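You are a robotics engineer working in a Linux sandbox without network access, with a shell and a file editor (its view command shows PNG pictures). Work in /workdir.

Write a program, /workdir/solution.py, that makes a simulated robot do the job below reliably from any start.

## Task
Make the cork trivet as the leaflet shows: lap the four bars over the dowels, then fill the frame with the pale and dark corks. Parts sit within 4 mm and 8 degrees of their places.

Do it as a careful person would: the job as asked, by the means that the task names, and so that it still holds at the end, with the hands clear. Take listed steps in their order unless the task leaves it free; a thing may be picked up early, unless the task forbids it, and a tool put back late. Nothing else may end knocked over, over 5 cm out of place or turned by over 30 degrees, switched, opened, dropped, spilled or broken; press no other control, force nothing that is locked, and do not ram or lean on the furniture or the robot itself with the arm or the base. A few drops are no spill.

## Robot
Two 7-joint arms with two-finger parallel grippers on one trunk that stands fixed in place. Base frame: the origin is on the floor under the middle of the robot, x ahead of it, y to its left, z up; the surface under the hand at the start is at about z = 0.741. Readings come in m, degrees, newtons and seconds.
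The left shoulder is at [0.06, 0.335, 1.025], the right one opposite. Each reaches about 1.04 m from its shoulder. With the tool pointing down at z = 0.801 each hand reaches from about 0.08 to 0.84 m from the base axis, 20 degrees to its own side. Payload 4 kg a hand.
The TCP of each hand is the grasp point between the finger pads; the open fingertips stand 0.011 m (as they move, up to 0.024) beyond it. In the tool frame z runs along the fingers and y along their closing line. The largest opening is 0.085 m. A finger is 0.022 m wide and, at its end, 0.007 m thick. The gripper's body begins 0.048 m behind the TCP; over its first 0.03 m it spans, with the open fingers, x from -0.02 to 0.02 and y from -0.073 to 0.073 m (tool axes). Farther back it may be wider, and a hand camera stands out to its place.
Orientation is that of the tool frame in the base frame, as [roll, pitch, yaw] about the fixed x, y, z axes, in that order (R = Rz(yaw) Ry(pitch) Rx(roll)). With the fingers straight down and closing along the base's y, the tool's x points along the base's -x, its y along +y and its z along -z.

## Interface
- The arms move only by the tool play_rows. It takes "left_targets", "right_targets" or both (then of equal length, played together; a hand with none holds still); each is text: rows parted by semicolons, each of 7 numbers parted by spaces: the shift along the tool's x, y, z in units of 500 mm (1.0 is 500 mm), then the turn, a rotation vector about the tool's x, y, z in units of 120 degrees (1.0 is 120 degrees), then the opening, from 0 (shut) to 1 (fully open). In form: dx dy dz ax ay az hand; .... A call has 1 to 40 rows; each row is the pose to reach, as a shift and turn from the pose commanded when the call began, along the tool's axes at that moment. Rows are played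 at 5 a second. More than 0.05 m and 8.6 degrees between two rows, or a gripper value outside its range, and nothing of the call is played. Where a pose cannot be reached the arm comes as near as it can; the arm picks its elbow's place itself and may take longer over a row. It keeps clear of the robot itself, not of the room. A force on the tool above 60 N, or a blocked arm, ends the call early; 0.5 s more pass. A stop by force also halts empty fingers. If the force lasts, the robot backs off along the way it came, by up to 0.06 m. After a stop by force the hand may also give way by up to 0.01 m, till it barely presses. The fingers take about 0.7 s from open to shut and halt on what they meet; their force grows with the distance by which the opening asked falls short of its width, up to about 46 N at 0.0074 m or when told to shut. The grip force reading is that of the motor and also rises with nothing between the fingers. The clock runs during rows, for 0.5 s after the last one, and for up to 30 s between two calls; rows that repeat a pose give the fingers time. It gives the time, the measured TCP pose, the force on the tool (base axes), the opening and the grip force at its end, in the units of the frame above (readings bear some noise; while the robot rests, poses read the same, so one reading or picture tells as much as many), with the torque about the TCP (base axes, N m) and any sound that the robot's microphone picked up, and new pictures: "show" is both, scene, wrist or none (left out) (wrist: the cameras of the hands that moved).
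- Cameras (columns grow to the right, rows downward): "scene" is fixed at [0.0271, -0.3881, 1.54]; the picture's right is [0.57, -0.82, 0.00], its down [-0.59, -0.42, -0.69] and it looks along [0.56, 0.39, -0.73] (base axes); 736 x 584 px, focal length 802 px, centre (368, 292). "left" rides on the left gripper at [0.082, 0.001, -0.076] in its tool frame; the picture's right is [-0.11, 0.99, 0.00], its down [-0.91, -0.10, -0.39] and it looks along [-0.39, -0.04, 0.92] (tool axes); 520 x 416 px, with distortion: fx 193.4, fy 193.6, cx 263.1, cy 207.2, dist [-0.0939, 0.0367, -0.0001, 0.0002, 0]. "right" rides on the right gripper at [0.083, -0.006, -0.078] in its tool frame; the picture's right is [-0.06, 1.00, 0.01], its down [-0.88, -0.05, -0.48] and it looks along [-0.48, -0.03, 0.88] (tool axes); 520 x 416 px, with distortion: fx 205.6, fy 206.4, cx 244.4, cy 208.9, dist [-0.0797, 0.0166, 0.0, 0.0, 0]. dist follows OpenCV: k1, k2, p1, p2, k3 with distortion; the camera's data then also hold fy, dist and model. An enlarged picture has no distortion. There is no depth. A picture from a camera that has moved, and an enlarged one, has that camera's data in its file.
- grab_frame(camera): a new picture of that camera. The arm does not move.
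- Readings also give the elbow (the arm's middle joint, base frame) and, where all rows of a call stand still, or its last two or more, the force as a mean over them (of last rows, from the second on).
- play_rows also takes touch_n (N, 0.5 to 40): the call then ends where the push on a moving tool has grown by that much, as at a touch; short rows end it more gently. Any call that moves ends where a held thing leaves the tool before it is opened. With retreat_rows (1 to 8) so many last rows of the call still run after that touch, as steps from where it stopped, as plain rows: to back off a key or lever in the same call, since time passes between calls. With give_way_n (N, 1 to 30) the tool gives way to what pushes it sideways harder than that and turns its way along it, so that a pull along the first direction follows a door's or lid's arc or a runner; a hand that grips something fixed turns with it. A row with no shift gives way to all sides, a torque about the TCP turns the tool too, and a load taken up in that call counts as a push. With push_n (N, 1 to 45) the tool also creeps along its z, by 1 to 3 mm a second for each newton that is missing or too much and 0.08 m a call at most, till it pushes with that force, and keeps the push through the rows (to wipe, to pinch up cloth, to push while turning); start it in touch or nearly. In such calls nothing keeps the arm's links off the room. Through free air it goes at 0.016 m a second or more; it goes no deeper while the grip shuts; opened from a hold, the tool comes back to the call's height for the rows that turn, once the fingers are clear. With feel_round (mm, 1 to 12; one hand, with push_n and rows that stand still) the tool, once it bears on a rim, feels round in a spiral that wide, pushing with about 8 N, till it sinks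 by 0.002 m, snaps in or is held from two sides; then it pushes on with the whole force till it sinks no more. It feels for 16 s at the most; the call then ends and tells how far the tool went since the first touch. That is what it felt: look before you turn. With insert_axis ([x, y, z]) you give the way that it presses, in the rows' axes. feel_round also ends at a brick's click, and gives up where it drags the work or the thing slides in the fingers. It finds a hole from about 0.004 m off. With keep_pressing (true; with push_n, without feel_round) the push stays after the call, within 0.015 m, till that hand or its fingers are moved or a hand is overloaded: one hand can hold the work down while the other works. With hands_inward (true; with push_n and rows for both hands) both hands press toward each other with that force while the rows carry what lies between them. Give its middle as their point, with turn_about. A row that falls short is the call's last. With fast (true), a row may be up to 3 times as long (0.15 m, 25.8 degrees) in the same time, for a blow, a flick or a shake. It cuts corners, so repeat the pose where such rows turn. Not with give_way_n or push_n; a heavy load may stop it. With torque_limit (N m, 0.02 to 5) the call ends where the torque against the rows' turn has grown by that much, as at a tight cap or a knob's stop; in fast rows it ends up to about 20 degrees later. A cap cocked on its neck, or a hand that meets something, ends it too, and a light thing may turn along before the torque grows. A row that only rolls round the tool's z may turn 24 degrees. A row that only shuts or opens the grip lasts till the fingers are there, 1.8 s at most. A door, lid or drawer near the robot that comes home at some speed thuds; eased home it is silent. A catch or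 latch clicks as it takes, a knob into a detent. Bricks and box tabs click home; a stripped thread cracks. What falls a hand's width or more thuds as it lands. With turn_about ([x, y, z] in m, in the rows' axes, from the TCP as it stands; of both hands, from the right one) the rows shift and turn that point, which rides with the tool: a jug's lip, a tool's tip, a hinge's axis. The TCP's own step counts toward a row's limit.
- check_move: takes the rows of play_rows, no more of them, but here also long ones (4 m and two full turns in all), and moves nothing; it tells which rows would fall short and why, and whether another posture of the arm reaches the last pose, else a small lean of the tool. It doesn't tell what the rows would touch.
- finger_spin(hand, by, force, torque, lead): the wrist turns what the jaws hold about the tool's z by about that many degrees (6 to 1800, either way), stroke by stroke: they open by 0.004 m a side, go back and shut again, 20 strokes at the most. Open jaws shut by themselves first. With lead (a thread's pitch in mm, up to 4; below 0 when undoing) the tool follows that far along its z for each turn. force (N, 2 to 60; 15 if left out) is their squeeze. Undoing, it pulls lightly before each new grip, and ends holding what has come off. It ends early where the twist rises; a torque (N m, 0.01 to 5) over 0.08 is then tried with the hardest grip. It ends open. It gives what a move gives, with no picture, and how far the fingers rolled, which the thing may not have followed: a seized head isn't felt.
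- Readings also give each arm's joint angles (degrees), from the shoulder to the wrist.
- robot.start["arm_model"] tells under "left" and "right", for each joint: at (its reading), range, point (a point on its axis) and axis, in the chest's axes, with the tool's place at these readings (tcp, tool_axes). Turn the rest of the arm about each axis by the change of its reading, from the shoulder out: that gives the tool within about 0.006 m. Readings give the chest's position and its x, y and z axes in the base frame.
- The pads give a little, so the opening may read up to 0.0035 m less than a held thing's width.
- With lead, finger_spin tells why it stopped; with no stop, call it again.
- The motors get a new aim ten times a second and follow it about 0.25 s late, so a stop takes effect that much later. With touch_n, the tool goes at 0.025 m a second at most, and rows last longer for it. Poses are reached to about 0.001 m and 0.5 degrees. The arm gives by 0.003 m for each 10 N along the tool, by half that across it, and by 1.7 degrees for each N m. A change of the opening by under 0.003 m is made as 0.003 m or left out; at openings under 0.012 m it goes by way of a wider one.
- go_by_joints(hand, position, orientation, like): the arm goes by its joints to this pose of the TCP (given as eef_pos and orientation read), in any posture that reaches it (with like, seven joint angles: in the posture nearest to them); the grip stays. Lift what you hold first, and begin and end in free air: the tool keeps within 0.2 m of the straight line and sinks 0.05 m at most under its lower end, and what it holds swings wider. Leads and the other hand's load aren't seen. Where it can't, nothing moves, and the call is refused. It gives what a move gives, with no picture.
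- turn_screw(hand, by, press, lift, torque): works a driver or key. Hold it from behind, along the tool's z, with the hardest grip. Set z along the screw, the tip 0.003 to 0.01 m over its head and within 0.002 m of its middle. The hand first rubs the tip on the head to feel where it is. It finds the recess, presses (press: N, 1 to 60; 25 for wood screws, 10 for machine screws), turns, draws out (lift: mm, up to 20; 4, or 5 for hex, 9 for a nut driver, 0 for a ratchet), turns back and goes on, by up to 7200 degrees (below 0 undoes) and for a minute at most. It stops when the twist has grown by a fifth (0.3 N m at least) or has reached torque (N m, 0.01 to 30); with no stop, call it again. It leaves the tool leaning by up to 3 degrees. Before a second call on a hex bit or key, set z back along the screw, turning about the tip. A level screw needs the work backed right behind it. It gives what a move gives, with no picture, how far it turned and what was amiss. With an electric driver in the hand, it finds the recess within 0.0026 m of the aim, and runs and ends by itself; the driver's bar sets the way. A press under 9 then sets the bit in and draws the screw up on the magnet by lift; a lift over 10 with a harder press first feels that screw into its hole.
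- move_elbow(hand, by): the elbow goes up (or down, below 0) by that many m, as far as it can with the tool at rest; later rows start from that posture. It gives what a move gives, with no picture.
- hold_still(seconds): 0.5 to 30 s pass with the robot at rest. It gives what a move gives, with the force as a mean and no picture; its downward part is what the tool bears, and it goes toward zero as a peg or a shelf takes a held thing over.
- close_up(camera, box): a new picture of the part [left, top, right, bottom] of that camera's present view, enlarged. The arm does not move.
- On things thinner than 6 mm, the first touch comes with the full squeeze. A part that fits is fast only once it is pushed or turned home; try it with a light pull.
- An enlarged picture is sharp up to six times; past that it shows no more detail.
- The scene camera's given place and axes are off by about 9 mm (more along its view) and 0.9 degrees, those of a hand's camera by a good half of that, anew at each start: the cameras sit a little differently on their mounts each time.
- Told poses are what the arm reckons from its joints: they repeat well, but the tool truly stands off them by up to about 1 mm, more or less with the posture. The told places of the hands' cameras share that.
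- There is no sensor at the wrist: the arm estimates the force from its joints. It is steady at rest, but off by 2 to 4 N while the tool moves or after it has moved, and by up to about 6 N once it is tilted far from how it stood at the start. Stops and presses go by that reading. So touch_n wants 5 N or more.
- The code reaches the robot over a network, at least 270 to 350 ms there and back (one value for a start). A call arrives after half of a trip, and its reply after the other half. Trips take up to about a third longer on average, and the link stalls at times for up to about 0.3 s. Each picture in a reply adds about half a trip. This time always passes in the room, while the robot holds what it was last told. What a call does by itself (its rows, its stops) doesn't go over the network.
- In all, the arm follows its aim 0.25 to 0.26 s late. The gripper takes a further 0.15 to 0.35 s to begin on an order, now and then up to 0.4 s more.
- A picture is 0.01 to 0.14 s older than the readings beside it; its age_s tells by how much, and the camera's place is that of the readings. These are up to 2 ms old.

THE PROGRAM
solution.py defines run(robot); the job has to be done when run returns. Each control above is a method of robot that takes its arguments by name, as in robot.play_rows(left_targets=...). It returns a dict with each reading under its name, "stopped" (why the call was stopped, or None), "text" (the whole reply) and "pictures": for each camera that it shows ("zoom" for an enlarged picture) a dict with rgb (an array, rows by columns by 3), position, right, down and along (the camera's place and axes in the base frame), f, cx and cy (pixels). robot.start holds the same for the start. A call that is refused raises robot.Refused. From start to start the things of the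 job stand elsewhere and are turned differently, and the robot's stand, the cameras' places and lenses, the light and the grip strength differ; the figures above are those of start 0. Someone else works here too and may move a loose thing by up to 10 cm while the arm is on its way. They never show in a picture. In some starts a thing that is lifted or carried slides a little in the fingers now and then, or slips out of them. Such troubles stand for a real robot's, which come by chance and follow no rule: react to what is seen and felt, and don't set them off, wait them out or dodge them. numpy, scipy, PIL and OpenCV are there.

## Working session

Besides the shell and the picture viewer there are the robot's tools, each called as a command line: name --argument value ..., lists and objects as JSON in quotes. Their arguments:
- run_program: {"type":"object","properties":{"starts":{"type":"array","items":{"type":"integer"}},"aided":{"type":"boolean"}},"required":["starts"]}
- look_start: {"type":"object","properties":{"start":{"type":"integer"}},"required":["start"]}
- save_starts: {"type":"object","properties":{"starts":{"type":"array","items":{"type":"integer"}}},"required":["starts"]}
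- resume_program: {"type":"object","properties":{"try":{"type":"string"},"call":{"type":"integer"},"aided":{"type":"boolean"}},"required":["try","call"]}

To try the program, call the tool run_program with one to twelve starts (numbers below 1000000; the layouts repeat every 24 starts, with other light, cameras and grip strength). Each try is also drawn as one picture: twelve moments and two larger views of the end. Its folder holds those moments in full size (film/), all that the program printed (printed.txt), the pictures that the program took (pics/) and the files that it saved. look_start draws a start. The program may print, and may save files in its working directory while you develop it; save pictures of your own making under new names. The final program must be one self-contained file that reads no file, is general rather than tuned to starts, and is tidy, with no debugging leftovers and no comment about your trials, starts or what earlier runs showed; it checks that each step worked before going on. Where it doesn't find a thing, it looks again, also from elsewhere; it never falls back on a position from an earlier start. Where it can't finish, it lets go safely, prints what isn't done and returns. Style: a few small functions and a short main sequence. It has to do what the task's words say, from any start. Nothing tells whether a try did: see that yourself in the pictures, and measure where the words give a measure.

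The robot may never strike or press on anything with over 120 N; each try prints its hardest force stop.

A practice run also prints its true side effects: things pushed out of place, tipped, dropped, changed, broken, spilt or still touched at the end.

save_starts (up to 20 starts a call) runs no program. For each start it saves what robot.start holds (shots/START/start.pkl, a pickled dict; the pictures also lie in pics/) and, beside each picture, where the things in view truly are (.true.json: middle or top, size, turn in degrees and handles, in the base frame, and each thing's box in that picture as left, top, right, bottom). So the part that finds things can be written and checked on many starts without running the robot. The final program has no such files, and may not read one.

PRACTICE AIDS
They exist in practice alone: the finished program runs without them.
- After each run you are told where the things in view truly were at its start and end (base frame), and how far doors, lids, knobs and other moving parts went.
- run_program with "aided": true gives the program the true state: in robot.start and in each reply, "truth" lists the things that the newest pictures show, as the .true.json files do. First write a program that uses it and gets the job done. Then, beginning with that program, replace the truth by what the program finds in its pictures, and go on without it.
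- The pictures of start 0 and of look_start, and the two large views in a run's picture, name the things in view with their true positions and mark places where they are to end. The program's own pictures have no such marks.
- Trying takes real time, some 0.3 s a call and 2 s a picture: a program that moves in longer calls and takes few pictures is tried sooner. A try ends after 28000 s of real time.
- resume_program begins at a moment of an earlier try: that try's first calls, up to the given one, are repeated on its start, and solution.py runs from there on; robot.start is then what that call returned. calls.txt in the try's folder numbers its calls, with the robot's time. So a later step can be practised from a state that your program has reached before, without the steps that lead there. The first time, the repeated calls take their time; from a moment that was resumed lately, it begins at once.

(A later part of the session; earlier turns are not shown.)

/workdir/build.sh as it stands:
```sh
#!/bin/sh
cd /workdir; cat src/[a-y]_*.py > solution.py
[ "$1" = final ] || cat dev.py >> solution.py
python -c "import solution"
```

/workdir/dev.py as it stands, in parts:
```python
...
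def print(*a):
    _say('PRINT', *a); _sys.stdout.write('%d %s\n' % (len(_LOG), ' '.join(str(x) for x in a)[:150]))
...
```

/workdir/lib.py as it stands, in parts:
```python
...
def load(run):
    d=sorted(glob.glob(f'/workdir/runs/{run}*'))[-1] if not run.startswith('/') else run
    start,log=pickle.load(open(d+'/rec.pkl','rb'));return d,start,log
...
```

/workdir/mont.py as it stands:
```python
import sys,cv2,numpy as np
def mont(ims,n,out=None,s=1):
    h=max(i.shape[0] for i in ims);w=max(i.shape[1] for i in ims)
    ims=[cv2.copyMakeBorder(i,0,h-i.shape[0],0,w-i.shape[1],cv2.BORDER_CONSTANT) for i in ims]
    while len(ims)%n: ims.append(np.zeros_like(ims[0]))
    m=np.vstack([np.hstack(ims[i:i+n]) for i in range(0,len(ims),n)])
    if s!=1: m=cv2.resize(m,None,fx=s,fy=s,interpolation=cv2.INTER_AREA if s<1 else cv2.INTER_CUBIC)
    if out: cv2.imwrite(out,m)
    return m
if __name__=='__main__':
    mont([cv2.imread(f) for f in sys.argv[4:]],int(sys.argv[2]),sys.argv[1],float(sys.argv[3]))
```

```bash
cd /workdir && cat src/f_job.py src/dev.py; cat exp_tip.py; cat ev.py
```

```text
# ---------------------------------------------------------------- the job

# Where to look for parts, from the base: ahead, and toward the side on which they are likeliest.
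PART_LOOKOUTS = ((0, 0.18), (0, 0), (-0.17, 0.15), (0.03, 0.28), (-0.17, -0.1), (0, -0.18))
CARRY, HOVER = 40 * MM, 23 * MM
# Aims for a bar in mm, along it and inward; its holes leave more room outward.
BAR_AIMS = ((0, -1.1), (0, -1.1), (0, 0), (0, -2.2), (1.2, -1.1), (-1.2, -1.1))
ATTEMPTS = 12


def take_turn(hand, hands):
    for other in hands:
        if other is not hand and apart(other.pose, other.rest) > 0.02:
            other.move(other.rest)


def check_grip(hand, kind, grip):
    if not (hand.loaded and -4.5 * MM < hand.width - grip.width < 2.5 * MM):
        raise Trouble(f"the {kind} part is not held as it should be")


def pick(kit, plan, part):
    """Looks once more from just above the part, takes it and lifts it."""
    hand = plan.hand
    hand.opening = plan.grip.width + plan.play + 0.02
    hand.move(raised(plan.start, CARRY))
    views = [hand.look(around(part.pose, kit.outline(part.kind)[[0, 1, 1]] / 2 + 0.02))]
    support, pose = best_fit(views, kit.shapes[part.kind], lengthwise(part.pose), (2, 2, 0.5, 0, 1, 2), kit.things(part))
    if support < 0.4 or not kit.tinted(views, Part(part.kind, pose)):
        raise Trouble(f"the {part.kind} part is not where I saw it")
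    tool = pose @ inverse(part.pose) @ plan.start
    hand.grip(plan.grip.width + plan.play)
    if hand.lower(tool) > 3 * MM:
        raise Trouble("the fingers met something on their way down")
    hand.grip(plan.grip.width - 8 * MM)
    check_grip(hand, part.kind, plan.grip)
    kit.loose = [other for other in kit.loose if other is not part]
    hand.move(raised(tool, CARRY), 0.015)


def release(hand, retreat=(0, 0, 0)):
    hand.grip(max(hand.width, hand.opening) + RELEASE_PLAY * hand.loaded)
    hand.move(frame(retreat) @ hand.pose, 0.006)
    hand.move(raised(hand.pose, CARRY + 0.02), 0.015)


def watch(kit, hand, kind, grip):
    """Measures the trivet and the held part in one picture; gives the grip as it now is."""
    check_grip(hand, kind, grip)
    shape, guess = kit.shapes[kind], hand.pose @ grip.hold
    views = [hand.look(np.r_[around(kit.base, (0.08, 0.08, 0.02)), shape.at(guess).creases[:, 0]])]
    clamped = np.abs(grip.hold[1, :3])
    doubt = np.r_[4 - 3.3 * clamped, 0.7 + 7 * clamped * (0, 1, 1)]
    support, pose = fit(views, shape, guess, doubt)
    if support < 0.65:
        slides = itertools.product((0, -7 * MM, 7 * MM), (0, -5 * MM, 5 * MM), (0, -8 * DEG, 8 * DEG))
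        guesses = [hand.pose @ frame(place_of(grip.hold) + (x, 0, z), (0, turn, 0)) @ frame(turn=turn_of(grip.hold))
                   for x, z, turn in slides]
        support, pose = best_fit(views, shape, guesses, doubt)
    if support < 0.4:
        raise Trouble(f"I can't make out the {kind} part in the fingers")
    kit.locate(views, shape.at(pose))
    return grip._replace(hold=inverse(hand.pose) @ pose)


def aim(kit, hand, slot, grip):
    goal = Part(slot.kind, kit.base @ slot.pose)
    tool = approach(hand, goal, grip, kit.room + kit.things(), setting_down(slot.kind, 2 * MM))[1]
    if tool is None:
        raise Trouble(f"the {slot.kind} part lies badly in the fingers")
    return tool


def insert(kit, plan):
    """Lines the held part up over the next slot, lowers it, and lets go once it is down."""
    hand, grip, slot = plan.hand, plan.grip, kit.slots[kit.vacant()[0]]
    for along, inward in BAR_AIMS if slot.kind in BARS else [(0, 0)] * 2:
        target = Part(slot.kind, slot.pose @ frame((along * MM, inward * MM, 0)))
        for height in (CARRY, HOVER):
            hand.move(raised(aim(kit, hand, target, grip), height), 0.03)
            grip = watch(kit, hand, slot.kind, grip)
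        tool = aim(kit, hand, target, grip)
        if slot.kind in CORKS:
            down = hand.lower(tool) < 2.5 * MM
        else:
            hand.lower(raised(tool, -2.5 * MM), 2 * MM)
            grip = watch(kit, hand, slot.kind, grip)
            down = in_place(Part(slot.kind, hand.pose @ grip.hold), kit.base @ slot.pose)
        if down:
            return release(hand)
        hand.move(raised(hand.pose, HOVER), 0.01)
    raise Trouble(f"the {slot.kind} part won't go into its place")


def lay_down(hand, tool):
    hand.move(raised(hand.pose, max(0, tool[2, 3] + CARRY - hand.pose[2, 3])), 0.015)
    hand.move(raised(tool, CARRY), 0.03)
    hand.lower(tool)


def set_aside(kit, plan):
    lay_down(plan.hand, plan.end)
    release(plan.hand)


def tip_over(kit, plan):
    """Sets the held bar on its edge, leaning so far toward the robot that it falls on its next face."""
    middle, (ahead, left) = place_of(plan.end @ plan.grip.hold), kit.home[:3, :2].T
    lay_down(plan.hand, frame(middle, -58 * DEG * left) @ frame(-middle) @ plan.end)
    plan.hand.move(raised(plan.hand.pose, 3 * MM))
    release(plan.hand, -0.025 * ahead)


def options(kit, hands, part):
    """The ways to go on with a part, as (cost, plan, part, action): into the next slot, or else to the
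    free strip in front of the trivet, to turn it over or to take it anew. What lies on top comes first."""
    obstacles, choice = kit.room + kit.things(part), grips(part.kind, kit.size)
    level = Part(part.kind, part.pose @ spin("x", -face_of(part) * 90 * DEG))
    aside = kit.home @ frame((-0.098, 0, kit.outline(part.kind)[1] / 2 - PLATE * kit.size), UP * 90 * DEG)
    x, y, _ = place_of(inverse(kit.home) @ part.pose)
    cost = 20 * (abs(x) > 0.14 or abs(y) > 0.27) + 60 * max(0, 0.65 - part.support)
    best = (choice, kit.base @ kit.slots[kit.vacant()[0]].pose, insert)
    if face_of(part):
        best = ([grip_on(part.kind, kit.size, 0, 4)], aside, tip_over)
    for detour, (some, goal, action) in enumerate((best, (choice, aside, set_aside))):
        plan = plan_transfer(hands, some, level, goal, obstacles)
        if plan.hand:
            return [(cost + plan.cost + 10 * detour, plan, part, action)]
    return []


def choose(kit, hands, attempt):
    """Looks about till it sees a part for the next slot that a hand can take; gives the best option."""
    kind = kit.slots[kit.vacant()[0]].kind
    side = 1 if kind in BARS else -1
    hands = hands[::side if attempt % 4 < 3 else -side]
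    parts = [part for part in kit.loose if length(kit.axis_of(part) - place_of(kit.base)).min() < 0.085]
    for lookout in (None, *PART_LOOKOUTS):
        if lookout:
            take_turn(hands[0], hands)
            area = kit.home @ frame((lookout[0], side * lookout[1], 0))
            parts = kit.loose = []
            survey(kit, look_over(hands[0], area, attempt), area)
        if not kit.vacant(kind):
            raise Trouble(f"the {kind} part is in its place after all")
        found = [option for part in parts if part.kind == kind and not kit.covered(part)
                 for option in options(kit, hands, part)]
        if found:
            return min(found, key=first)[1:]
    raise Trouble(f"I see no {kind} part that I can take")


def move_part(kit, hands, attempt):
    """Brings one part a step nearer to its place. After a mishap it puts the part back and lets go."""
    plan, part, action = choose(kit, hands, attempt)
    take_turn(plan.hand, hands)
    try:
        pick(kit, plan, part)
        action(kit, plan)
    except Trouble:
        try:
            if plan.hand.loaded:
                lay_down(plan.hand, plan.start)
        finally:
            release(plan.hand)
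        raise


def set_up(hands):
    measures = []
    for hand in hands[::-1]:
        take_turn(hand, hands)
        measures.append(measure_base(hand))
    bases, sizes = zip(*measures)
    return Kit(raised(bases[0], (bases[1] - bases[0])[2, 3] / 2), np.mean(sizes))


def attempted(step, *arguments):
    """The step's result, or None if it didn't work."""
    try:
        return step(*arguments)
    except Trouble as trouble:
        print(trouble)


def assemble(kit, hands):
    fewest, attempt = len(kit.slots), 0
    while kit.vacant() and attempt < ATTEMPTS:
        attempted(move_part, kit, hands, attempt)
        if kit.vacant():
            attempted(review, kit, min(hands, key=lambda hand: apart(hand.pose, kit.base)), attempt)
        attempt = 0 if len(kit.vacant()) < fewest else attempt + 1
        fewest = min(fewest, len(kit.vacant()))
    return [kit.slots[index].kind for index in kit.vacant()]


def run(robot):
    hands = [Hand(robot, "left"), Hand(robot, "right")]
    kit = attempted(set_up, hands)
    missing = assemble(kit, hands) if kit else BARS + CORKS
    attempted(take_turn, None, hands)
    print(f"Not done: these parts are not in place: {', '.join(missing)}." if missing else "The trivet is complete.")


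def assemble(kit, hands):
    plan, part, action = choose(kit, hands, 0)
    aside = kit.home @ frame((-0.098, 0, kit.outline(part.kind)[1] / 2 - PLATE * kit.size), UP * 90 * DEG)
    part = min((p for p in kit.loose if p.kind == 'teal'), key=lambda p: p.pose[0, 3])
    plan = plan_transfer(hands, [grip_on(part.kind, kit.size, 0, 4)], part, aside, kit.room + kit.things(part))
    pick(kit, plan, part)
    tip_over(kit, plan)
    for attempt in range(5):
        attempted(review, kit, hands[0], attempt)
        if len(kit.vacant()) < 12: break
        kit.loose = [p for p in kit.loose if apart(p.pose, aside) < 0.05]
        if not kit.loose: break
        _, plan, part, action = options(kit, hands[::1 if attempt != 1 else -1], kit.loose[0])[0]
        _say('DROP face', face_of(part), action.__name__, plan.hand.name, _p(inverse(aside) @ part.pose))
        take_turn(plan.hand, hands); pick(kit, plan, part); action(kit, plan); take_turn(hands[0], hands)
    return []
from lib import *
import sys,re
def parts_of(T): return [t for t in T if t['name'].endswith(('frame bar',' cork'))]
for d in sorted(glob.glob(f'/workdir/runs/{sys.argv[1]}*')):
    _,start,log=load(d);txt=open(d+'/dbg.txt').read();o=''
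    TT=[c['truth'] for _,_,c in log if c.get('truth') and any(t['name']=='trivet base' for t in c['truth'])]
    if TT:
        T=TT[-1];B=[t for t in T if t['name']=='trivet base'][0];size=B['size'][0]/SIDE
        base=frame((*B['centre'][:2],B['foot_top_z'][0]+PLATE*size),UP*((B['yaw']+45)%90-45)*DEG);E=[]
        for s in kit_slots(size):
            g=base@s.pose;c=[(length(t['centre']-place_of(g))*1e3,abs((t['yaw']-yaw_of(g)/DEG+90)%180-90)) for t in parts_of(T) if t['name'].startswith(s.kind)]
            E.append(min(c) if c else (999,0))
        E=np.array(E);ok=(E[:,0]<4)&(E[:,1]<8);o='in place %d/12 max %.1f mm %.0f deg'%(ok.sum(),E[ok,0].max(initial=0),E[ok,1].max(initial=0))
    print(d.split('/')[-1],len(log),'calls',o,'cal',re.findall(r'L (\S+) sup (\S+)',txt),'reviews',txt.count('review <'),'cpu',re.findall(r'cpu (\d+)',txt)[-1:])
    for l in txt.split('\n'):
        if ('PRINT' in l and 'is complete' not in l) or 'Error' in l or 'DROP' in l or ('   stopped' in l and 'as much as was asked' not in l and 'left the tool' not in l): print('   ',l[:100])cat: src/dev.py: No such file or directory
```

```bash
cd /workdir && cat dev.py; cat lib.py; cat show.py; ls runs | tail -8; python ev.py 015; cat exp_drop.py
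```

```text
# ---- development recorder
import pickle as _pk, sys as _sys, time as _time, traceback as _tb
_run, _LOG, _TXT = run, [], []
def _say(*a): _TXT.append('%3d ' % len(_LOG) + ' '.join(str(x) for x in a))
class _Rec:
    def __init__(s, robot): s._r, s.start, s.Refused = robot, robot.start, robot.Refused
    def __getattr__(s, name):
        def call(**k):
            r = getattr(s._r, name)(**k)
            c = dict(r); c['pictures'] = {n: dict(p, rgb=None) for n, p in (r.get('pictures') or {}).items()}
            _LOG.append((name, k, c))
            if r.get('stopped'): _say('   stopped', r['stopped'][:90])
            return r
        return call
def _wrap(owner, name, show):
    get = owner.get if isinstance(owner, dict) else lambda n: getattr(owner, n)
    f = get(name)
    if f is None: return
    def g(*a, **k):
        r = f(*a, **k)
        t = show(r, *a, **k)
        if t is not None: _say(name, '<' + _sys._getframe(1).f_code.co_name + '>', t)
        return r
    owner.__setitem__(name, g) if isinstance(owner, dict) else setattr(owner, name, g)
def _p(T): return str(np.round(np.r_[place_of(T) * 1e3, turn_of(T) / DEG], 1) + 0)
_G = globals()
np.set_printoptions(suppress=True, linewidth=200)
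def _fit(r, v, s, g, *a, **k):
    if _sys._getframe(2).f_code.co_name not in ('<listcomp>', 'best_fit', 'pin'): return '%.2f d%s' % (r[0], _p(inverse(g[0] if isinstance(g, list) else g) @ r[1]))
_wrap(_G, 'fit', _fit); _wrap(_G, 'best_fit', _fit)
_wrap(_G, 'calibrate', lambda r, *a: 'mount %s base %s L %.1f sup %.2f' % (_p(r[0]), _p(r[1]), r[2] * 133, r[3]))
_wrap(_G, 'choose', lambda r, *a: '%s %s %s cost %.1f grip %.1f at %s att %s end %s' % (r[1].kind, r[2].__name__, r[0].hand.name, r[0].cost, r[0].grip.cost, _p(r[1].pose), np.round(r[0].hand.attitude(r[0].start) / DEG) + 0, np.round(r[0].hand.attitude(r[0].end) / DEG) + 0))
_wrap(Kit, 'pin', lambda r, k, v, p: '%s %.2f %s' % (p.kind, r.support, _p(inverse(k.base) @ r.pose)))
_wrap(Kit, 'hollow', lambda r, *a: 'True' if r else None)
_wrap(_G, 'survey', lambda r, k, *a: ' '.join(p.kind for p in k.loose))
_wrap(_G, 'review', lambda r, k, *a: 'vacant %s loose %s cpu %.0f' % (k.vacant(), [p.kind for p in k.loose], _time.process_time()))
_wrap(Hand, 'lower', lambda r, h, g, *a: 'short %.1f err %s F %s' % (r * 1e3, np.round((place_of(h.pose) - place_of(g)) * 1e3, 1), h.reading[h.name + '_wrist_force']))
_wrap(Hand, 'grip', lambda r, h, o: 'ask %.1f got %.1f' % (o * 1e3, h.width * 1e3))
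def print(*a):
    _say('PRINT', *a); _sys.stdout.write('%d %s\n' % (len(_LOG), ' '.join(str(x) for x in a)[:150]))
def run(robot):
    try: _run(_Rec(robot))
    except Exception: _say(_tb.format_exc()); raise
    finally:
        _pk.dump((robot.start, _LOG), open('rec.pkl', 'wb')); open('dbg.txt', 'w').write('\n'.join(_TXT) + '\n')
import glob,pickle,time
exec(''.join(open(f).read() for f in sorted(glob.glob('/workdir/src/[a-y]_*.py'))))
from mont import mont
np.set_printoptions(suppress=True,precision=2,linewidth=170)
def draw(view,items,k=2,others=Shape()):
    im=cv2.resize(np.clip(view.image,0,255).astype('u1')[...,::-1],None,fx=k,fy=k,interpolation=cv2.INTER_CUBIC)
    for i,(shape,pose) in enumerate(items):
        p,_=shape.edges(apply(inverse(pose),view.eye));p=apply(pose,p);p=p[view.shows(p,others)]
        for u in view.project(p): cv2.circle(im,tuple((((u+.5)*k-.5)*16).astype(int)),int(8*k+6),[(255,0,0),(0,255,0),(255,0,255),(0,0,0)][i%4],-1,cv2.LINE_AA,4)
    return im
def tool_of(e):
    T=np.eye(4);T[:3,:3]=e['R'];T[:3,3]=e['p'];return T
def view_of(e,m=np.eye(4)): return View(e['pic'],m,gripper_shape(e['w']).at(tool_of(e)))
def truth_base(S):
    return [t for e in S for t in (e['truth'] or []) if t['name']=='trivet base'][0]
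def load(run):
    d=sorted(glob.glob(f'/workdir/runs/{run}*'))[-1] if not run.startswith('/') else run
    start,log=pickle.load(open(d+'/rec.pkl','rb'));return d,start,log
def picture(d,log,n):
    k=sum(m=='close_up' for m,_,_ in log[:n])-1;f=sorted(glob.glob(d+'/pics/*_zoom.png'),key=lambda f:int(f.split('/')[-1].split('_')[0]))[k]
    return dict(log[n-1][2]['pictures']['zoom'],rgb=cv2.imread(f)[...,::-1].copy())
class Done(BaseException): pass
class Replay:
    Refused=KeyError
    def __init__(s,run,until=10**9): s.d,s.start,s.log=load(run);s.n=0;s.until=until
    def __getattr__(s,name):
        def call(**k):
            if s.n>=min(len(s.log),s.until) or s.log[s.n][0]!=name: raise Done(s.n)
            s.n+=1;c=dict(s.log[s.n-1][2])
            if c['pictures']: c['pictures']={'zoom':picture(s.d,s.log,s.n)}
            return c
        return call
def truth_at(log,n):
    for _,_,c in log[n-1::-1]:
        if c.get('truth'): return c['truth']
def views_of(run,ns,mount=None):
    d,start,log=load(run);out=[]
    for n in ns:
        h=log[n-1][1]['camera'];r=[c for m,_,c in log[:n] if m=='play_rows'][-1]
        T=frame(r[h+'_eef_pos'],Rotation.from_euler('xyz',r[h+'_orientation'],degrees=True).as_rotvec())
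        out.append(View(picture(d,log,n),np.eye(4) if mount is None else mount,gripper_shape(r[h+'_width']).at(T)))
    return out
from lib import *
import sys
ims=[]
for a in sys.argv[1:]:
    r,ns=a.split(':');d,_,log=load(r)
    for n in ns.split(','):
        im=picture(d,log,int(n))['rgb'][...,::-1].copy();cv2.putText(im,f'{r[-2:]}:{n}',(4,18),0,.6,(0,0,0),2);ims.append(im)
mont(ims,min(4,len(ims)),'tmp/m1.png',0.7 if len(ims)>3 else 0.92)
010_start51
010_start52
010_start53
010_start54
014_start55
014_start75
015_start54
015_start75
015_start54 59 calls in place 0/12 max 0.0 mm 0 deg cal [('141.3', '0.86'), ('141.3', '0.84')] reviews 1 cpu ['30']
     53 DROP face 0 insert left [ 0.4 -9.4 -0.4  0.1  0.1  0.6]
015_start75 148 calls in place 1/12 max 1.6 mm 0 deg cal [('137.5', '0.81'), ('138.2', '0.79')] reviews 5 cpu ['81']
     53 DROP face -2 tip_over left [  19.4    3.1    0.5 -174.4    5.4    1.1]
     72 DROP face -2 tip_over right [ -18.     3.1   -0.4 -180.     0.2    0.8]
     93 DROP face 1 tip_over left [ 0.4  7.9 -0.9 90.9  0.  -0.1]
    112 DROP face 1 tip_over left [ -0.4 -10.   -1.   89.9   0.3   0.2]
    131 DROP face 0 insert right [-0.7  7.  -0.1 -0.1  0.   0.5]


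def _views(kit, hand, target, tag):
    hand.opening = OPEN
    for twist, tilt, sway in ((0, 0, -20), (0, 0, 20), (0, 25, 0)):
        hand.move(hand.vantage(target, 0.24, twist, tilt, sway))
        hand.look(around(frame(target), (0.15, 0.15, 0)))
        _META.append(dict(n=len(_LOG), tag=tag, hand=hand.name, mount=hand.mount_error, base=kit.base, size=kit.size, filled=list(kit.filled), target=target))
_META = []
def _run(robot):
    rng = np.random.default_rng(int(robot.start['pictures']['scene']['rgb'].sum()))
    hands = [Hand(robot, "left"), Hand(robot, "right")]
    kit = set_up(hands)
    mode = rng.integers(3)
    _say('mode', mode)
    drops = [(0, 1, 2, 3), (2, 3, 4, 5, 6, 7), (5, 6, 7, 9, 10, 11)][mode]
    try:
        for index in range(max(drops) + 1):
            try:
                if index not in drops:
                    fill(kit, hands, index)
                    if index >= 3:
                        take_turn(hands[1], hands); _views(kit, hands[1], place_of(kit.base), 'placed')
                    continue
                slot = kit.slots[index]
                plan, part = choose(kit, hands, index)
                hand = plan.hand
                take_turn(hand, hands)
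                pick(kit, plan, part)
                way = hand.way_to(raised(aim(kit, hand, slot, plan.grip), 0.04), 0.03)[:34]
                k = int(len(way) * rng.uniform(0.3, 1.1))
                way = (way + way[-1:] * 6)[:k + 5]
                back, rows = inverse(hand.pose), []
                for i, pose in enumerate(way):
                    row = [*place_of(back @ pose) / 0.5, *turn_of(back @ pose) / (120 * DEG), (hand.opening if i < k else plan.grip.width + 0.005) / OPEN]
                    rows.append(" ".join(f"{value:.6f}" for value in row))
                hand.reading = robot.play_rows(**{hand.name + "_targets": "; ".join(rows)})
                release(hand, plan.grip)
                _say('DROP', index, k, len(way))
                _views(kit, hand, place_of(kit.base) + (0, 0.07 * (1 if index < 4 else -1), 0), 'drop')
            except Trouble as t:
                print(t)
    finally:
        _pk.dump(_META, open('meta.pkl', 'wb'))
    take_turn(None, hands)
```

```bash
cd /workdir; for d in runs/015*; do echo $d; cut -c1-160 $d/dbg.txt | tail -40; done
```

```text
runs/015_start54
 53 fit <locate> 0.84 d[-0.2 -0.1  0.   0.   0.  -0.1]
 53 pin <enter> teal 0.77 [-88.4   0.2   2.8   0.    0.2  90.8]
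 53 pin <enter> teal 0.47 [ 34.6 177.4  -2.8   8.7 -12.3  82.9]
 53 pin <enter> teal 0.47 [ 28.9 143.9   3.  135.3 116.6   1.2]
 53 pin <enter> red 0.88 [103.1 161.    2.   -1.1  -1.2 106.8]
 53 pin <enter> red 0.27 [-40.4 147.8  -6.1   8.4  -5.2  91.1]
 53 pin <enter> red 0.19 [-38.8 170.1  10.5 -13.5  12.5  92.3]
 53 pin <enter> red 0.41 [-46.3 141.2   7.5  -4.1   4.8  85.5]
 53 pin <enter> red 0.37 [-47.7 122.7   8.4  -4.4   6.2  85.8]
 53 pin <enter> red 0.32 [ 92.1 157.1  23.1  14.3  -9.6 111.1]
 53 pin <enter> pale 0.63 [  30.1 -127.7    5.1   -1.3    1.2   89.3]
 53 pin <enter> pale 0.70 [ -93.6 -127.4    5.6   -1.1    1.1   90.3]
 53 pin <enter> dark 0.77 [  91.7 -127.5    5.5   -0.2    0.2   89.7]
 53 pin <enter> dark 0.72 [ -31.8 -127.5    5.5   -0.2    0.2   89.8]
 53 pin <enter> dark 0.34 [ -91.2 -182.2   22.    41.8  -35.1   93.6]
 53 survey <review> teal red pale pale dark dark
 53 review <attempted> vacant [0, 1, 2, 3, 4, 5, 6, 7, 8, 9, 10, 11] loose ['teal', 'red', 'pale', 'pale', 'dark', 'dark'] cpu 30
 53 DROP face 0 insert left [ 0.4 -9.4 -0.4  0.1  0.1  0.6]
 55 best_fit <pick> 0.90 d[-0.2 -0.2 -0.1  0.   0.4  0. ]
 56 grip <pick> ask 29.0 got 29.2
 57 lower <pick> short -0.4 err [ 0.1 -0.3 -0.4] F [-0.5, 0.4, 0.8]
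 58 grip <pick> ask 9.0 got 17.2
 59    stopped stopped in row 5 (left hand): the held thing left the tool; the commanded pose is now the 
 59 Traceback (most recent call last):
  File "solution.py", line 1099, in run
    try: _run(_Rec(robot))
         ~~~~^^^^^^^^^^^^^
  File "solution.py", line 1053, in run
    missing = assemble(kit, hands) if kit else BARS + CORKS
              ~~~~~~~~^^^^^^^^^^^^
  File "solution.py", line 1119, in assemble
    take_turn(plan.hand, hands); pick(kit, plan, part); action(kit, plan); take_turn(hands[0], hands)
                                 ~~~~^^^^^^^^^^^^^^^^^
  File "solution.py", line 891, in pick
    hand.move(raised(tool, CARRY), 0.015)
    ~~~~~~~~~^^^^^^^^^^^^^^^^^^^^^^^^^^^^
  File "solution.py", line 512, in move
    raise Trouble(f"the {self.name} arm {stopped}")
<run_path>.Trouble: the left arm stopped in row 5 (left hand): the held thing left the tool; the commanded pose is now the measured one

runs/015_start75
112 pin <enter> dark 0.20 [ -46.2 -114.7   40.   -68.5  -14.7 -144.3]
112 survey <review> teal teal red pale pale dark
112 review <attempted> vacant [0, 1, 2, 3, 4, 5, 6, 7, 8, 9, 10, 11] loose ['teal', 'teal', 'red', 'pale', 'pale', 'dark'] cpu 70
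112 DROP face 1 tip_over left [ -0.4 -10.   -1.   89.9   0.3   0.2]
114 best_fit <pick> 0.87 d[ 0.1  0.3  0.1  0.  -0.1  0.2]
115 grip <pick> ask 28.6 got 28.3
116 lower <pick> short -0.4 err [ 0.2  0.8 -0.4] F [1.5, -0.1, 1.5]
117 grip <pick> ask 8.6 got 16.8
121 lower <lay_down> short 2.1 err [0.3 0.1 2.1] F [0.2, 2.2, 7.5]
123 grip <release> ask 21.8 got 21.2
131 fit <locate> 0.81 d[-0.1  0.   0.   0.   0.   0. ]
131 pin <enter> teal 0.79 [-105.3   -1.2    3.    -0.1   -0.1   90.5]
131 pin <enter> teal 0.86 [ 29.9 180.2   2.6  -1.6  -1.4  89.8]
131 pin <enter> red 0.84 [ 79.7 183.9   4.   -2.1  -1.6  88.2]
131 pin <enter> red 0.36 [-18.4 160.4   3.7  16.9 -17.4  98.4]
131 pin <enter> red 0.36 [ 63.4 120.9  35.4  -3.7  -2.7  88.5]
131 pin <enter> red 0.33 [-18.  148.5   2.7  17.7 -18.   98.4]
131 pin <enter> red 0.49 [ 69.6 182.7  23.3  17.8 -20.1  98.5]
131 pin <enter> red 0.46 [-20.4 134.   17.3 -18.6  12.9  87.8]
131 pin <enter> pale 0.63 [  30.7 -128.9    4.5   -1.     1.1   88.8]
131 pin <enter> pale 0.56 [  90.3 -129.     4.3   -0.9    1.    88.7]
131 pin <enter> pale 0.35 [  80.9 -115.9   20.2    0.4   -0.3   91.1]
131 pin <enter> pale 0.38 [  19.8 -120.9   26.   -17.9   20.    79.2]
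131 pin <enter> dark 0.41 [ -24.4 -129.4    2.4   -0.1    0.2   97.6]
131 survey <review> teal teal red pale pale
131 review <attempted> vacant [0, 1, 2, 3, 4, 5, 6, 7, 8, 9, 10, 11] loose ['teal', 'teal', 'red', 'pale', 'pale'] cpu 81
131 DROP face 0 insert right [-0.7  7.  -0.1 -0.1  0.   0.5]
134 best_fit <pick> 0.86 d[-0.6 -0.1 -0.1  0.  -0.3  0. ]
135 grip <pick> ask 28.6 got 28.3
136 lower <pick> short -0.2 err [ 0.5  0.5 -0.2] F [-1.1, 0.7, 1.4]
137 grip <pick> ask 8.6 got 16.8
140 fit <watch> 0.92 d[ 0.6 -0.2 -1.5  0.  -0.1  0.1]
140 fit <locate> 0.90 d[-0.2 -0.5  0.   0.   0.   0. ]
142 fit <watch> 0.90 d[-0.2  0.2 -0.1  0.1 -0.1  0. ]
142 fit <locate> 0.89 d[0.3 0.  0.  0.  0.  0. ]
143 lower <insert> short 2.2 err [0.9 0.8 2.2] F [-1.4, 1.6, 3.9]
144 fit <watch> 0.89 d[0.5 0.  0.1 0.  0.  0. ]
144 fit <locate> 0.88 d[ 1.2  0.8  0.   0.   0.  -0.2]
145 grip <release> ask 21.8 got 22.4
148 PRINT The trivet is complete.
```

```bash
cd /workdir && ls runs/015_start75 && ./build.sh && tail -3 solution.py | cut -c1-100
```

```text
calls.txt
dbg.txt
film
film.png
pics
printed.txt
rec.pkl
solution.py
    except Exception: _say(_tb.format_exc()); raise
    finally:
        _pk.dump((robot.start, _LOG), open('rec.pkl', 'wb')); open('dbg.txt', 'w').write('\n'.join(_
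```

run_program --starts '[56,57,58,59,72,73]' --aided true

```text
start 56: the program ran to its end; ended at 736 s after 360 calls; force stops 0; side effects: none; picture: runs/016_start56/film.png
truly, at the start (base frame, m): trivet base middle [0.609, 0.053, 0.756], turned -96.0 degrees; teal frame bar middle [0.536, 0.25, 0.753], turned 69.0 degrees; teal frame bar middle [0.648, 0.239, 0.753], turned -94.0 degrees; red frame bar middle [0.596, 0.239, 0.753], turned -97.0 degrees; red frame bar middle [0.723, 0.197, 0.753], turned -83.0 degrees; pale cork middle [0.499, -0.059, 0.756], turned -96.0 degrees; pale cork middle [0.554, -0.148, 0.756], turned -96.0 degrees; dark cork middle [0.691, -0.079, 0.756], turned -96.0 degrees; dark cork middle [0.619, -0.155, 0.756], turned -96.0 degrees; pale cork middle [0.627, -0.072, 0.756], turned -96.0 degrees; pale cork middle [0.683, -0.161, 0.756], turned -96.0 degrees; dark cork middle [0.563, -0.065, 0.756], turned -96.0 degrees; dark cork middle [0.49, -0.141, 0.756], turned -96.0 degrees; green poster colour jar middle [0.659, 0.38, 0.763], turned -74.0 degrees; paint caddy middle [0.532, 0.492, 0.752], turned -86.0 degrees; project board middle [0.609, 0.053, 0.743], turned -96.0 degrees
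truly, at the end (base frame, m): trivet base middle [0.612, 0.051, 0.756], turned -95.0 degrees; teal frame bar middle [0.67, 0.046, 0.759], turned 85.0 degrees; teal frame bar middle [0.554, 0.056, 0.759], turned -95.0 degrees; red frame bar middle [0.618, 0.109, 0.759], turned 175.0 degrees; red frame bar middle [0.607, -0.007, 0.759], turned 175.0 degrees; pale cork middle [0.623, 0.025, 0.761], turned -95.0 degrees; pale cork middle [0.575, 0.081, 0.761], turned -95.0 degrees; dark cork middle [0.583, 0.015, 0.761], turned 175.0 degrees; dark cork middle [0.639, 0.061, 0.762], turned 175.0 degrees; pale cork middle [0.649, 0.022, 0.761], turned -95.0 degrees; pale cork middle [0.602, 0.078, 0.761], turned -95.0 degrees; dark cork middle [0.585, 0.041, 0.761], turned 175.0 degrees; dark cork middle [0.641, 0.087, 0.761], turned 175.0 degrees; paint caddy middle [0.532, 0.492, 0.752], turned -86.0 degrees; black poster colour jar middle [0.634, 0.475, 0.763], turned -79.0 degrees; green poster colour jar middle [0.659, 0.38, 0.763], turned -74.0 degrees
360 The trivet is complete.

start 57: the program ran to its end; ended at 711 s after 346 calls; force stops 0; side effects: none; picture: runs/016_start57/film.png
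truly, at the start (base frame, m): trivet base middle [0.62, -0.028, 0.75], turned -86.0 degrees; teal frame bar middle [0.5, 0.15, 0.747], turned -83.0 degrees; teal frame bar middle [0.639, 0.131, 0.747], turned -103.0 degrees; red frame bar middle [0.588, 0.135, 0.747], turned 78.0 degrees; red frame bar middle [0.703, 0.132, 0.747], turned 88.0 degrees; pale cork middle [0.542, -0.157, 0.75], turned -86.0 degrees; pale cork middle [0.664, -0.231, 0.75], turned -86.0 degrees; dark cork middle [0.715, -0.133, 0.75], turned -84.0 degrees; dark cork middle [0.606, -0.236, 0.75], turned -86.0 degrees; pale cork middle [0.657, -0.148, 0.75], turned -86.0 degrees; pale cork middle [0.723, -0.227, 0.75], turned -87.0 degrees; dark cork middle [0.6, -0.152, 0.75], turned -86.0 degrees; dark cork middle [0.549, -0.24, 0.75], turned -87.0 degrees; green poster colour jar middle [0.63, 0.308, 0.756], turned -132.0 degrees; paint caddy middle [0.546, 0.418, 0.746], turned -111.0 degrees; project board middle [0.62, -0.028, 0.738], turned -86.0 degrees
truly, at the end (base frame, m): trivet base middle [0.62, -0.028, 0.75], turned -85.0 degrees; teal frame bar middle [0.675, -0.024, 0.753], turned -85.0 degrees; teal frame bar middle [0.565, -0.034, 0.753], turned -85.0 degrees; red frame bar middle [0.615, 0.027, 0.753], turned 5.0 degrees; red frame bar middle [0.625, -0.084, 0.753], turned 5.0 degrees; pale cork middle [0.66, -0.05, 0.756], turned -85.0 degrees; pale cork middle [0.581, -0.008, 0.756], turned -86.0 degrees; dark cork middle [0.599, -0.068, 0.756], turned -175.0 degrees; dark cork middle [0.641, 0.01, 0.756], turned -175.0 degrees; pale cork middle [0.606, -0.005, 0.756], turned -85.0 degrees; pale cork middle [0.635, -0.052, 0.756], turned -86.0 degrees; dark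 cork middle [0.596, -0.043, 0.756], turned -175.0 degrees; dark cork middle [0.642, -0.015, 0.756], turned -175.0 degrees; paint caddy middle [0.546, 0.418, 0.746], turned -111.0 degrees; green bangle middle [0.445, 0.583, 0.739], turned 66.0 degrees; towel middle [0.62, -0.462, 0.759], its own corners [[0.5, -0.461, 0.739], [0.592, -0.511, 0.739], [0.748, -0.426, 0.764], [0.637, -0.497, 0.78]], 19% lying open
346 The trivet is complete.

start 58: the program ran to its end; ended at 711 s after 346 calls; force stops 0; side effects: none; picture: runs/016_start58/film.png
truly, at the start (base frame, m): trivet base middle [0.611, -0.007, 0.752], turned -82.0 degrees; teal frame bar middle [0.502, 0.147, 0.749], turned -82.0 degrees; teal frame bar middle [0.616, 0.163, 0.749], turned -82.0 degrees; red frame bar middle [0.559, 0.155, 0.749], turned -82.0 degrees; red frame bar middle [0.673, 0.171, 0.749], turned -82.0 degrees; pale cork middle [0.542, -0.137, 0.752], turned -82.0 degrees; pale cork middle [0.668, -0.202, 0.752], turned -82.0 degrees; dark cork middle [0.611, -0.222, 0.752], turned -87.0 degrees; dark cork middle [0.599, -0.129, 0.752], turned -82.0 degrees; pale cork middle [0.725, -0.194, 0.752], turned -82.0 degrees; pale cork middle [0.553, -0.218, 0.752], turned 98.0 degrees; dark cork middle [0.713, -0.113, 0.752], turned -82.0 degrees; dark cork middle [0.656, -0.121, 0.752], turned -83.0 degrees; towel middle [0.681, -0.4, 0.761], its own corners [[0.553, -0.406, 0.74], [0.658, -0.441, 0.74], [0.803, -0.353, 0.736], [0.74, -0.424, 0.767]], 19% lying open; steel tray middle [0.65, -0.423, 0.745], turned -90.0 degrees; project board middle [0.611, -0.007, 0.739], turned -82.0 degrees
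truly, at the end (base frame, m): trivet base middle [0.611, -0.007, 0.752], turned -82.0 degrees; teal frame bar middle [0.671, 0.001, 0.755], turned -82.0 degrees; teal frame bar middle [0.551, -0.016, 0.755], turned -82.0 degrees; red frame bar middle [0.603, 0.053, 0.755], turned -172.0 degrees; red frame bar middle [0.62, -0.067, 0.755], turned -172.0 degrees; pale cork middle [0.595, 0.018, 0.758], turned -82.0 degrees; pale cork middle [0.656, -0.027, 0.758], turned -82.0 degrees; dark cork middle [0.633, 0.038, 0.758], turned -172.0 degrees; dark cork middle [0.591, -0.052, 0.758], turned -172.0 degrees; pale cork middle [0.629, -0.031, 0.758], turned -82.0 degrees; pale cork middle [0.568, 0.015, 0.758], turned 98.0 degrees; dark cork middle [0.587, -0.025, 0.758], turned -172.0 degrees; dark cork middle [0.636, 0.011, 0.758], turned -172.0 degrees; paint caddy middle [0.539, 0.42, 0.747], turned -94.0 degrees; purple poster colour jar middle [0.64, 0.389, 0.758], turned -95.0 degrees; green poster colour jar middle [0.647, 0.329, 0.758], turned -81.0 degrees
346 The trivet is complete.

start 59: the program ran to its end; ended at 39 s after 18 calls; force stops 0; side effects: none; picture: runs/016_start59/film.png
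truly, at the start (base frame, m): trivet base middle [0.626, 0.128, 0.752], turned -78.0 degrees; teal frame bar middle [0.49, 0.317, 0.749], turned -102.0 degrees; teal frame bar middle [0.608, 0.332, 0.749], turned -83.0 degrees; red frame bar middle [0.564, 0.321, 0.749], turned 88.0 degrees; red frame bar middle [0.693, 0.319, 0.749], turned 89.0 degrees; pale cork middle [0.565, -0.021, 0.752], turned -78.0 degrees; pale cork middle [0.643, -0.097, 0.752], turned 102.0 degrees; dark cork middle [0.742, 0.016, 0.752], turned -78.0 degrees; dark cork middle [0.701, -0.085, 0.752], turned 102.0 degrees; pale cork middle [0.683, 0.003, 0.752], turned -78.0 degrees; pale cork middle [0.76, -0.073, 0.752], turned 102.0 degrees; dark cork middle [0.624, -0.009, 0.752], turned -78.0 degrees; dark cork middle [0.58, -0.098, 0.752], turned 105.0 degrees; towel middle [0.726, -0.285, 0.76], its own corners [[0.609, -0.311, 0.74], [0.714, -0.335, 0.74], [0.834, -0.21, 0.741], [0.781, -0.314, 0.768]], 19% lying open; steel tray middle [0.708, -0.315, 0.745], turned -81.0 degrees
truly, at the end (base frame, m): trivet base middle [0.626, 0.128, 0.752], turned -78.0 degrees; teal frame bar middle [0.49, 0.317, 0.749], turned -102.0 degrees; teal frame bar middle [0.608, 0.332, 0.749], turned -83.0 degrees; red frame bar middle [0.564, 0.321, 0.749], turned 88.0 degrees; red frame bar middle [0.693, 0.319, 0.749], turned 89.0 degrees; pale cork middle [0.565, -0.021, 0.752], turned -78.0 degrees; pale cork middle [0.643, -0.097, 0.752], turned 102.0 degrees; dark cork middle [0.742, 0.016, 0.752], turned -78.0 degrees; dark cork middle [0.701, -0.085, 0.752], turned 102.0 degrees; pale cork middle [0.683, 0.003, 0.752], turned -78.0 degrees; pale cork middle [0.76, -0.073, 0.752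], turned 102.0 degrees; dark cork middle [0.624, -0.009, 0.752], turned -78.0 degrees; dark cork middle [0.58, -0.098, 0.752], turned 105.0 degrees; paint caddy middle [0.422, 0.542, 0.747], turned -77.0 degrees; green poster colour jar middle [0.57, 0.461, 0.757], turned -96.0 degrees; black poster colour jar middle [0.558, 0.532, 0.757], turned -93.0 degrees
17 the left arm fell short
18 Not done: these parts are not in place: teal, red, pale, dark.

start 72: the program ran to its end; ended at 765 s after 370 calls; force stops 0; side effects: none; picture: runs/016_start72/film.png
truly, at the start (base frame, m): trivet base middle [0.614, -0.06, 0.759], turned -101.0 degrees; teal frame bar middle [0.571, 0.13, 0.756], turned -116.0 degrees; teal frame bar middle [0.734, 0.118, 0.756], turned 76.0 degrees; red frame bar middle [0.626, 0.133, 0.756], turned 67.0 degrees; red frame bar middle [0.688, 0.123, 0.756], turned -114.0 degrees; pale cork middle [0.505, -0.172, 0.759], turned -101.0 degrees; pale cork middle [0.488, -0.259, 0.759], turned 79.0 degrees; dark cork middle [0.675, -0.204, 0.759], turned 79.0 degrees; dark cork middle [0.602, -0.281, 0.759], turned 79.0 degrees; pale cork middle [0.618, -0.194, 0.759], turned -101.0 degrees; pale cork middle [0.658, -0.292, 0.759], turned 79.0 degrees; dark cork middle [0.562, -0.183, 0.759], turned -101.0 degrees; dark cork middle [0.545, -0.27, 0.759], turned 79.0 degrees; towel middle [0.616, -0.485, 0.766], its own corners [[0.508, -0.473, 0.746], [0.591, -0.532, 0.746], [0.748, -0.457, 0.76], [0.646, -0.524, 0.799]], 18% lying open; steel tray middle [0.591, -0.507, 0.751], turned -98.0 degrees; project board middle [0.614, -0.06, 0.745], turned -101.0 degrees
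truly, at the end (base frame, m): trivet base middle [0.615, -0.06, 0.759], turned -100.0 degrees; teal frame bar middle [0.677, -0.072, 0.762], turned -100.0 degrees; teal frame bar middle [0.553, -0.049, 0.762], turned 79.0 degrees; red frame bar middle [0.604, -0.123, 0.762], turned -10.0 degrees; red frame bar middle [0.626, 0.002, 0.762], turned 170.0 degrees; pale cork middle [0.578, -0.025, 0.765], turned -101.0 degrees; pale cork middle [0.607, -0.03, 0.765], turned 80.0 degrees; dark cork middle [0.65, -0.023, 0.765], turned -10.0 degrees; dark cork middle [0.584, -0.069, 0.765], turned -10.0 degrees; pale cork middle [0.65, -0.094, 0.765], turned -100.0 degrees; pale cork middle [0.624, -0.09, 0.765], turned 80.0 degrees; dark cork middle [0.581, -0.097, 0.765], turned 170.0 degrees; dark cork middle [0.644, -0.052, 0.765], turned -10.0 degrees; paint caddy middle [0.608, 0.394, 0.753], turned -91.0 degrees; towel middle [0.616, -0.485, 0.766], its own corners [[0.508, -0.473, 0.746], [0.591, -0.532, 0.746], [0.748, -0.457, 0.76], [0.646, -0.524, 0.799]], 18% lying open; green bangle middle [0.499, 0.59, 0.747], turned 39.0 degrees
39 the teal part is not where I saw it
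370 The trivet is complete.

start 73: the program ran to its end; ended at 782 s after 386 calls; force stops 0; side effects: none; picture: runs/016_start73/film.png
truly, at the start (base frame, m): trivet base middle [0.635, 0.057, 0.752], turned -91.0 degrees; teal frame bar middle [0.535, 0.232, 0.749], turned 99.0 degrees; teal frame bar middle [0.737, 0.203, 0.749], turned 81.0 degrees; red frame bar middle [0.579, 0.224, 0.749], turned 110.0 degrees; red frame bar middle [0.671, 0.239, 0.749], turned 108.0 degrees; pale cork middle [0.536, -0.058, 0.752], turned -91.0 degrees; pale cork middle [0.597, -0.14, 0.752], turned -91.0 degrees; dark cork middle [0.726, -0.063, 0.752], turned -91.0 degrees; dark cork middle [0.662, -0.156, 0.752], turned 86.0 degrees; pale cork middle [0.663, -0.062, 0.752], turned -91.0 degrees; pale cork middle [0.724, -0.144, 0.752], turned -91.0 degrees; dark cork middle [0.599, -0.06, 0.752], turned -91.0 degrees; dark cork middle [0.537, -0.126, 0.752], turned 81.0 degrees; project board middle [0.635, 0.057, 0.74], turned -91.0 degrees; paint caddy middle [0.511, 0.465, 0.748], turned -137.0 degrees; green poster colour jar middle [0.694, 0.358, 0.758], turned -59.0 degrees
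truly, at the end (base frame, m): trivet base middle [0.637, 0.056, 0.752], turned -92.0 degrees; teal frame bar middle [0.694, 0.055, 0.755], turned 89.0 degrees; teal frame bar middle [0.579, 0.058, 0.755], turned 88.0 degrees; red frame bar middle [0.638, 0.114, 0.755], turned -1.0 degrees; red frame bar middle [0.635, -0.001, 0.755], turned -1.0 degrees; pale cork middle [0.673, 0.03, 0.758], turned -91.0 degrees; pale cork middle [0.6, 0.082, 0.758], turned -92.0 degrees; dark cork middle [0.61, 0.044, 0.758], turned 179.0 degrees; dark cork middle [0.609, 0.02, 0.758], turned -2.0 degrees; pale cork middle [0.649, 0.031, 0.758], turned -91.0 degrees; pale cork middle [0.624, 0.082, 0.758], turned -92.0 degrees; dark cork middle [0.662, 0.068, 0.758], turned 179.0 degrees; dark cork middle [0.662, 0.094, 0.757], turned -2.0 degrees; paint caddy middle [0.511, 0.465, 0.748], turned -137.0 degrees; black poster colour jar middle [0.642, 0.45, 0.758], turned -106.0 degrees; steel tray middle [0.651, -0.41, 0.745], turned -90.0 degrees
73 the left arm stopped in row 3 (left hand): the held thing left the tool; the commanded pose is now the measured one
327 the right arm stopped in row 3 (right hand): the held thing left the tool; the commanded pose is now the measured one
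386 The trivet is complete.
```

```bash
cd /workdir && python ev.py 016; cat runs/016_start59/dbg.txt | cut -c1-200; python - <<'E'
from lib import *
d,start,log=load('016_start59')
for i,(m,k,c) in enumerate(log):
    if m=='play_rows' and i>=12:
        print(i+1,list(k),len(list(k.values())[0].split(';')),c['left_eef_pos'],c['left_orientation'],c['left_joint angles'] if 'left_joint angles' in c else list(c),c['right_eef_pos'])
print(log[15][2]['text'][:900])
print(log[16][2]['text'][:900])
print(start['left_eef_pos'],start['left_orientation'],start['left_joint angles'])
E
```

```text
016_start56 360 calls in place 12/12 max 1.5 mm 0 deg cal [('131.3', '0.84'), ('131.5', '0.84')] reviews 12 cpu ['82']
016_start57 346 calls in place 12/12 max 2.0 mm 1 deg cal [('125.1', '0.77'), ('125.2', '0.74')] reviews 12 cpu ['83']
016_start58 346 calls in place 12/12 max 2.0 mm 0 deg cal [('136.6', '0.84'), ('136.6', '0.79')] reviews 12 cpu ['77']
016_start59 18 calls in place 0/12 max 0.0 mm 0 deg cal [('137.1', '0.78')] reviews 0 cpu []
     17 PRINT the left arm fell short
     18 PRINT Not done: these parts are not in place: teal, red, pale, dark.
016_start72 370 calls in place 12/12 max 1.9 mm 1 deg cal [('142.7', '0.63'), ('142.4', '0.85')] reviews 13 cpu ['99']
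     39 PRINT the teal part is not where I saw it
016_start73 386 calls in place 12/12 max 2.2 mm 1 deg cal [('128.9', '0.73'), ('129.6', '0.84')] reviews 14 cpu ['91']
     73 PRINT the left arm stopped in row 3 (left hand): the held thing left the tool; the commanded pos
    327 PRINT the right arm stopped in row 3 (right hand): the held thing left the tool; the commanded p
  3 best_fit <sight_base> 0.76 d[-0.8 -2.3  5.3  0.   0.  -0.2]
 14 best_fit <sight_base> 0.80 d[-0.4 -0.5  0.9  0.   0.   0.1]
 14 best_fit <sight_base> 0.87 d[-0.1 -0.4  1.   0.   0.   0.1]
 14 best_fit <sight_base> 0.82 d[-0.6 -0.5  1.7  0.   0.   0.2]
 14 best_fit <sight_base> 0.79 d[-0.5 -0.6  1.5  0.   0.   0.2]
 14 best_fit <sight_base> 0.85 d[-0.6 -0.6  3.4  0.   0.   0. ]
 14 best_fit <sight_base> 0.83 d[ 0.1 -0.8 -0.3  0.   0.   0.2]
 14 calibrate <measure_base> mount [ 1.3  6.7 -4.5 -0.2 -0.3  0.1] base [625.8 127.8 747.1   0.    0.   11.6] L 137.1 sup 0.78
 17 PRINT the left arm fell short
 18 PRINT Not done: these parts are not in place: teal, red, pale, dark.
13 ['right_targets'] 8 [0.3998, 0.3798, 1.0299] [-179.9, -0.1, -139.8] [104.8, -26.0, 89.5, 104.5, 26.6, 77.3, 118.1] [0.5976, 0.1001, 0.889]
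15 ['right_targets'] 16 [0.3999, 0.3796, 1.0299] [-179.9, -0.1, -139.8] [104.8, -26.0, 89.5, 104.4, 26.6, 77.3, 118.1] [0.4015, -0.3818, 1.0292]
16 ['left_targets'] 13 [0.6168, 0.0594, 1.0502] [-173.9, 9.6, -176.7] [175.4, -56.6, 91.0, 58.6, 65.7, 96.0, 120.2] [0.4017, -0.3814, 1.0292]
17 ['left_targets'] 3 [0.6175, 0.0583, 1.0504] [-174.0, 9.6, -176.7] [175.7, -56.6, 91.1, 58.2, 65.7, 96.1, 120.4] [0.4017, -0.3814, 1.0291]
18 ['left_targets'] 12 [0.3997, 0.3808, 1.0284] [-179.7, -0.3, -140.3] [112.9, -49.1, 69.6, 104.5, 45.1, 95.0, 93.0] [0.4016, -0.3814, 1.0291]
time_s: 34.8
left_eef_pos: [0.6168, 0.0594, 1.0502]
left_orientation: [-173.9, 9.6, -176.7]
left_wrist_force: [-0.5, -1.5, 0.5]
left_ft_torque: [0.43, 0.08, 0.01]
left_width: 0.0853
left_grip_force: 0.1
left_joint angles: [175.4, -56.6, 91.0, 58.6, 65.7, 96.0, 120.2]
left_elbow: [0.4072, 0.3459, 1.2621]
left hand out of reach, approached as far as the arm can: row 11 (row 11: joint 1 at its end (1 is at the shoulder); short by 0.025 m and 3.0 degrees)
right_eef_pos: [0.4017, -0.3814, 1.0292]
right_orientation: [-180.0, -0.3, 140.0]
right_wrist_force: [0.5, 0.4, 2.1]
right_ft_torque: [-0.17, -0.05, 0.1]
right_width: 0.0853
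right_grip_force: 0.1
right_joint angles: [-36.9, 8.9, -32.3, 101.6, 4.9, 71.2, 143.3]
right_elbow: [0.106, -0.372, 1.441]
left joints allow a turn about the tool's z of: [50.0, -290.0]
chest position: [0.0001, -0.0001, 1.0246]
chest axes: [[1.0, 0.0, 0.0], [0.0, 1.0, 0
time_s: 35.9
left_eef_pos: [0.6175, 0.0583, 1.0504]
left_orientation: [-174.0, 9.6, -176.7]
left_wrist_force: [-0.5, -0.5, 0.0]
left_ft_torque: [0.23, 0.22, -0.02]
left_width: 0.0853
left_grip_force: 0.1
left_joint angles: [175.7, -56.6, 91.1, 58.2, 65.7, 96.1, 120.4]
left_elbow: [0.408, 0.3441, 1.2621]
left hand out of reach, approached as far as the arm can: row 1 (row 1: joint 1 at its end (1 is at the shoulder); short by 0.025 m and 3.0 degrees)
right_eef_pos: [0.4017, -0.3814, 1.0291]
right_orientation: [-180.0, -0.3, 140.0]
right_wrist_force: [0.6, 0.6, 2.2]
right_ft_torque: [-0.2, -0.03, 0.09]
right_width: 0.0853
right_grip_force: 0.1
right_joint angles: [-36.9, 8.9, -32.3, 101.6, 4.9, 71.2, 143.3]
right_elbow: [0.106, -0.372, 1.441]
left joints allow a turn about the tool's z of: [50.0, -290.0]
chest position: [0.0001, -0.0001, 1.0246]
chest axes: [[1.0, 0.0, 0.0], [0.0, 1.0, 0.0
[0.3895, 0.2455, 1.1184] [179.8, 0.1, -180.0] [124.5, -25.0, 80.4, 91.1, 24.9, 93.0, 136.3]
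```

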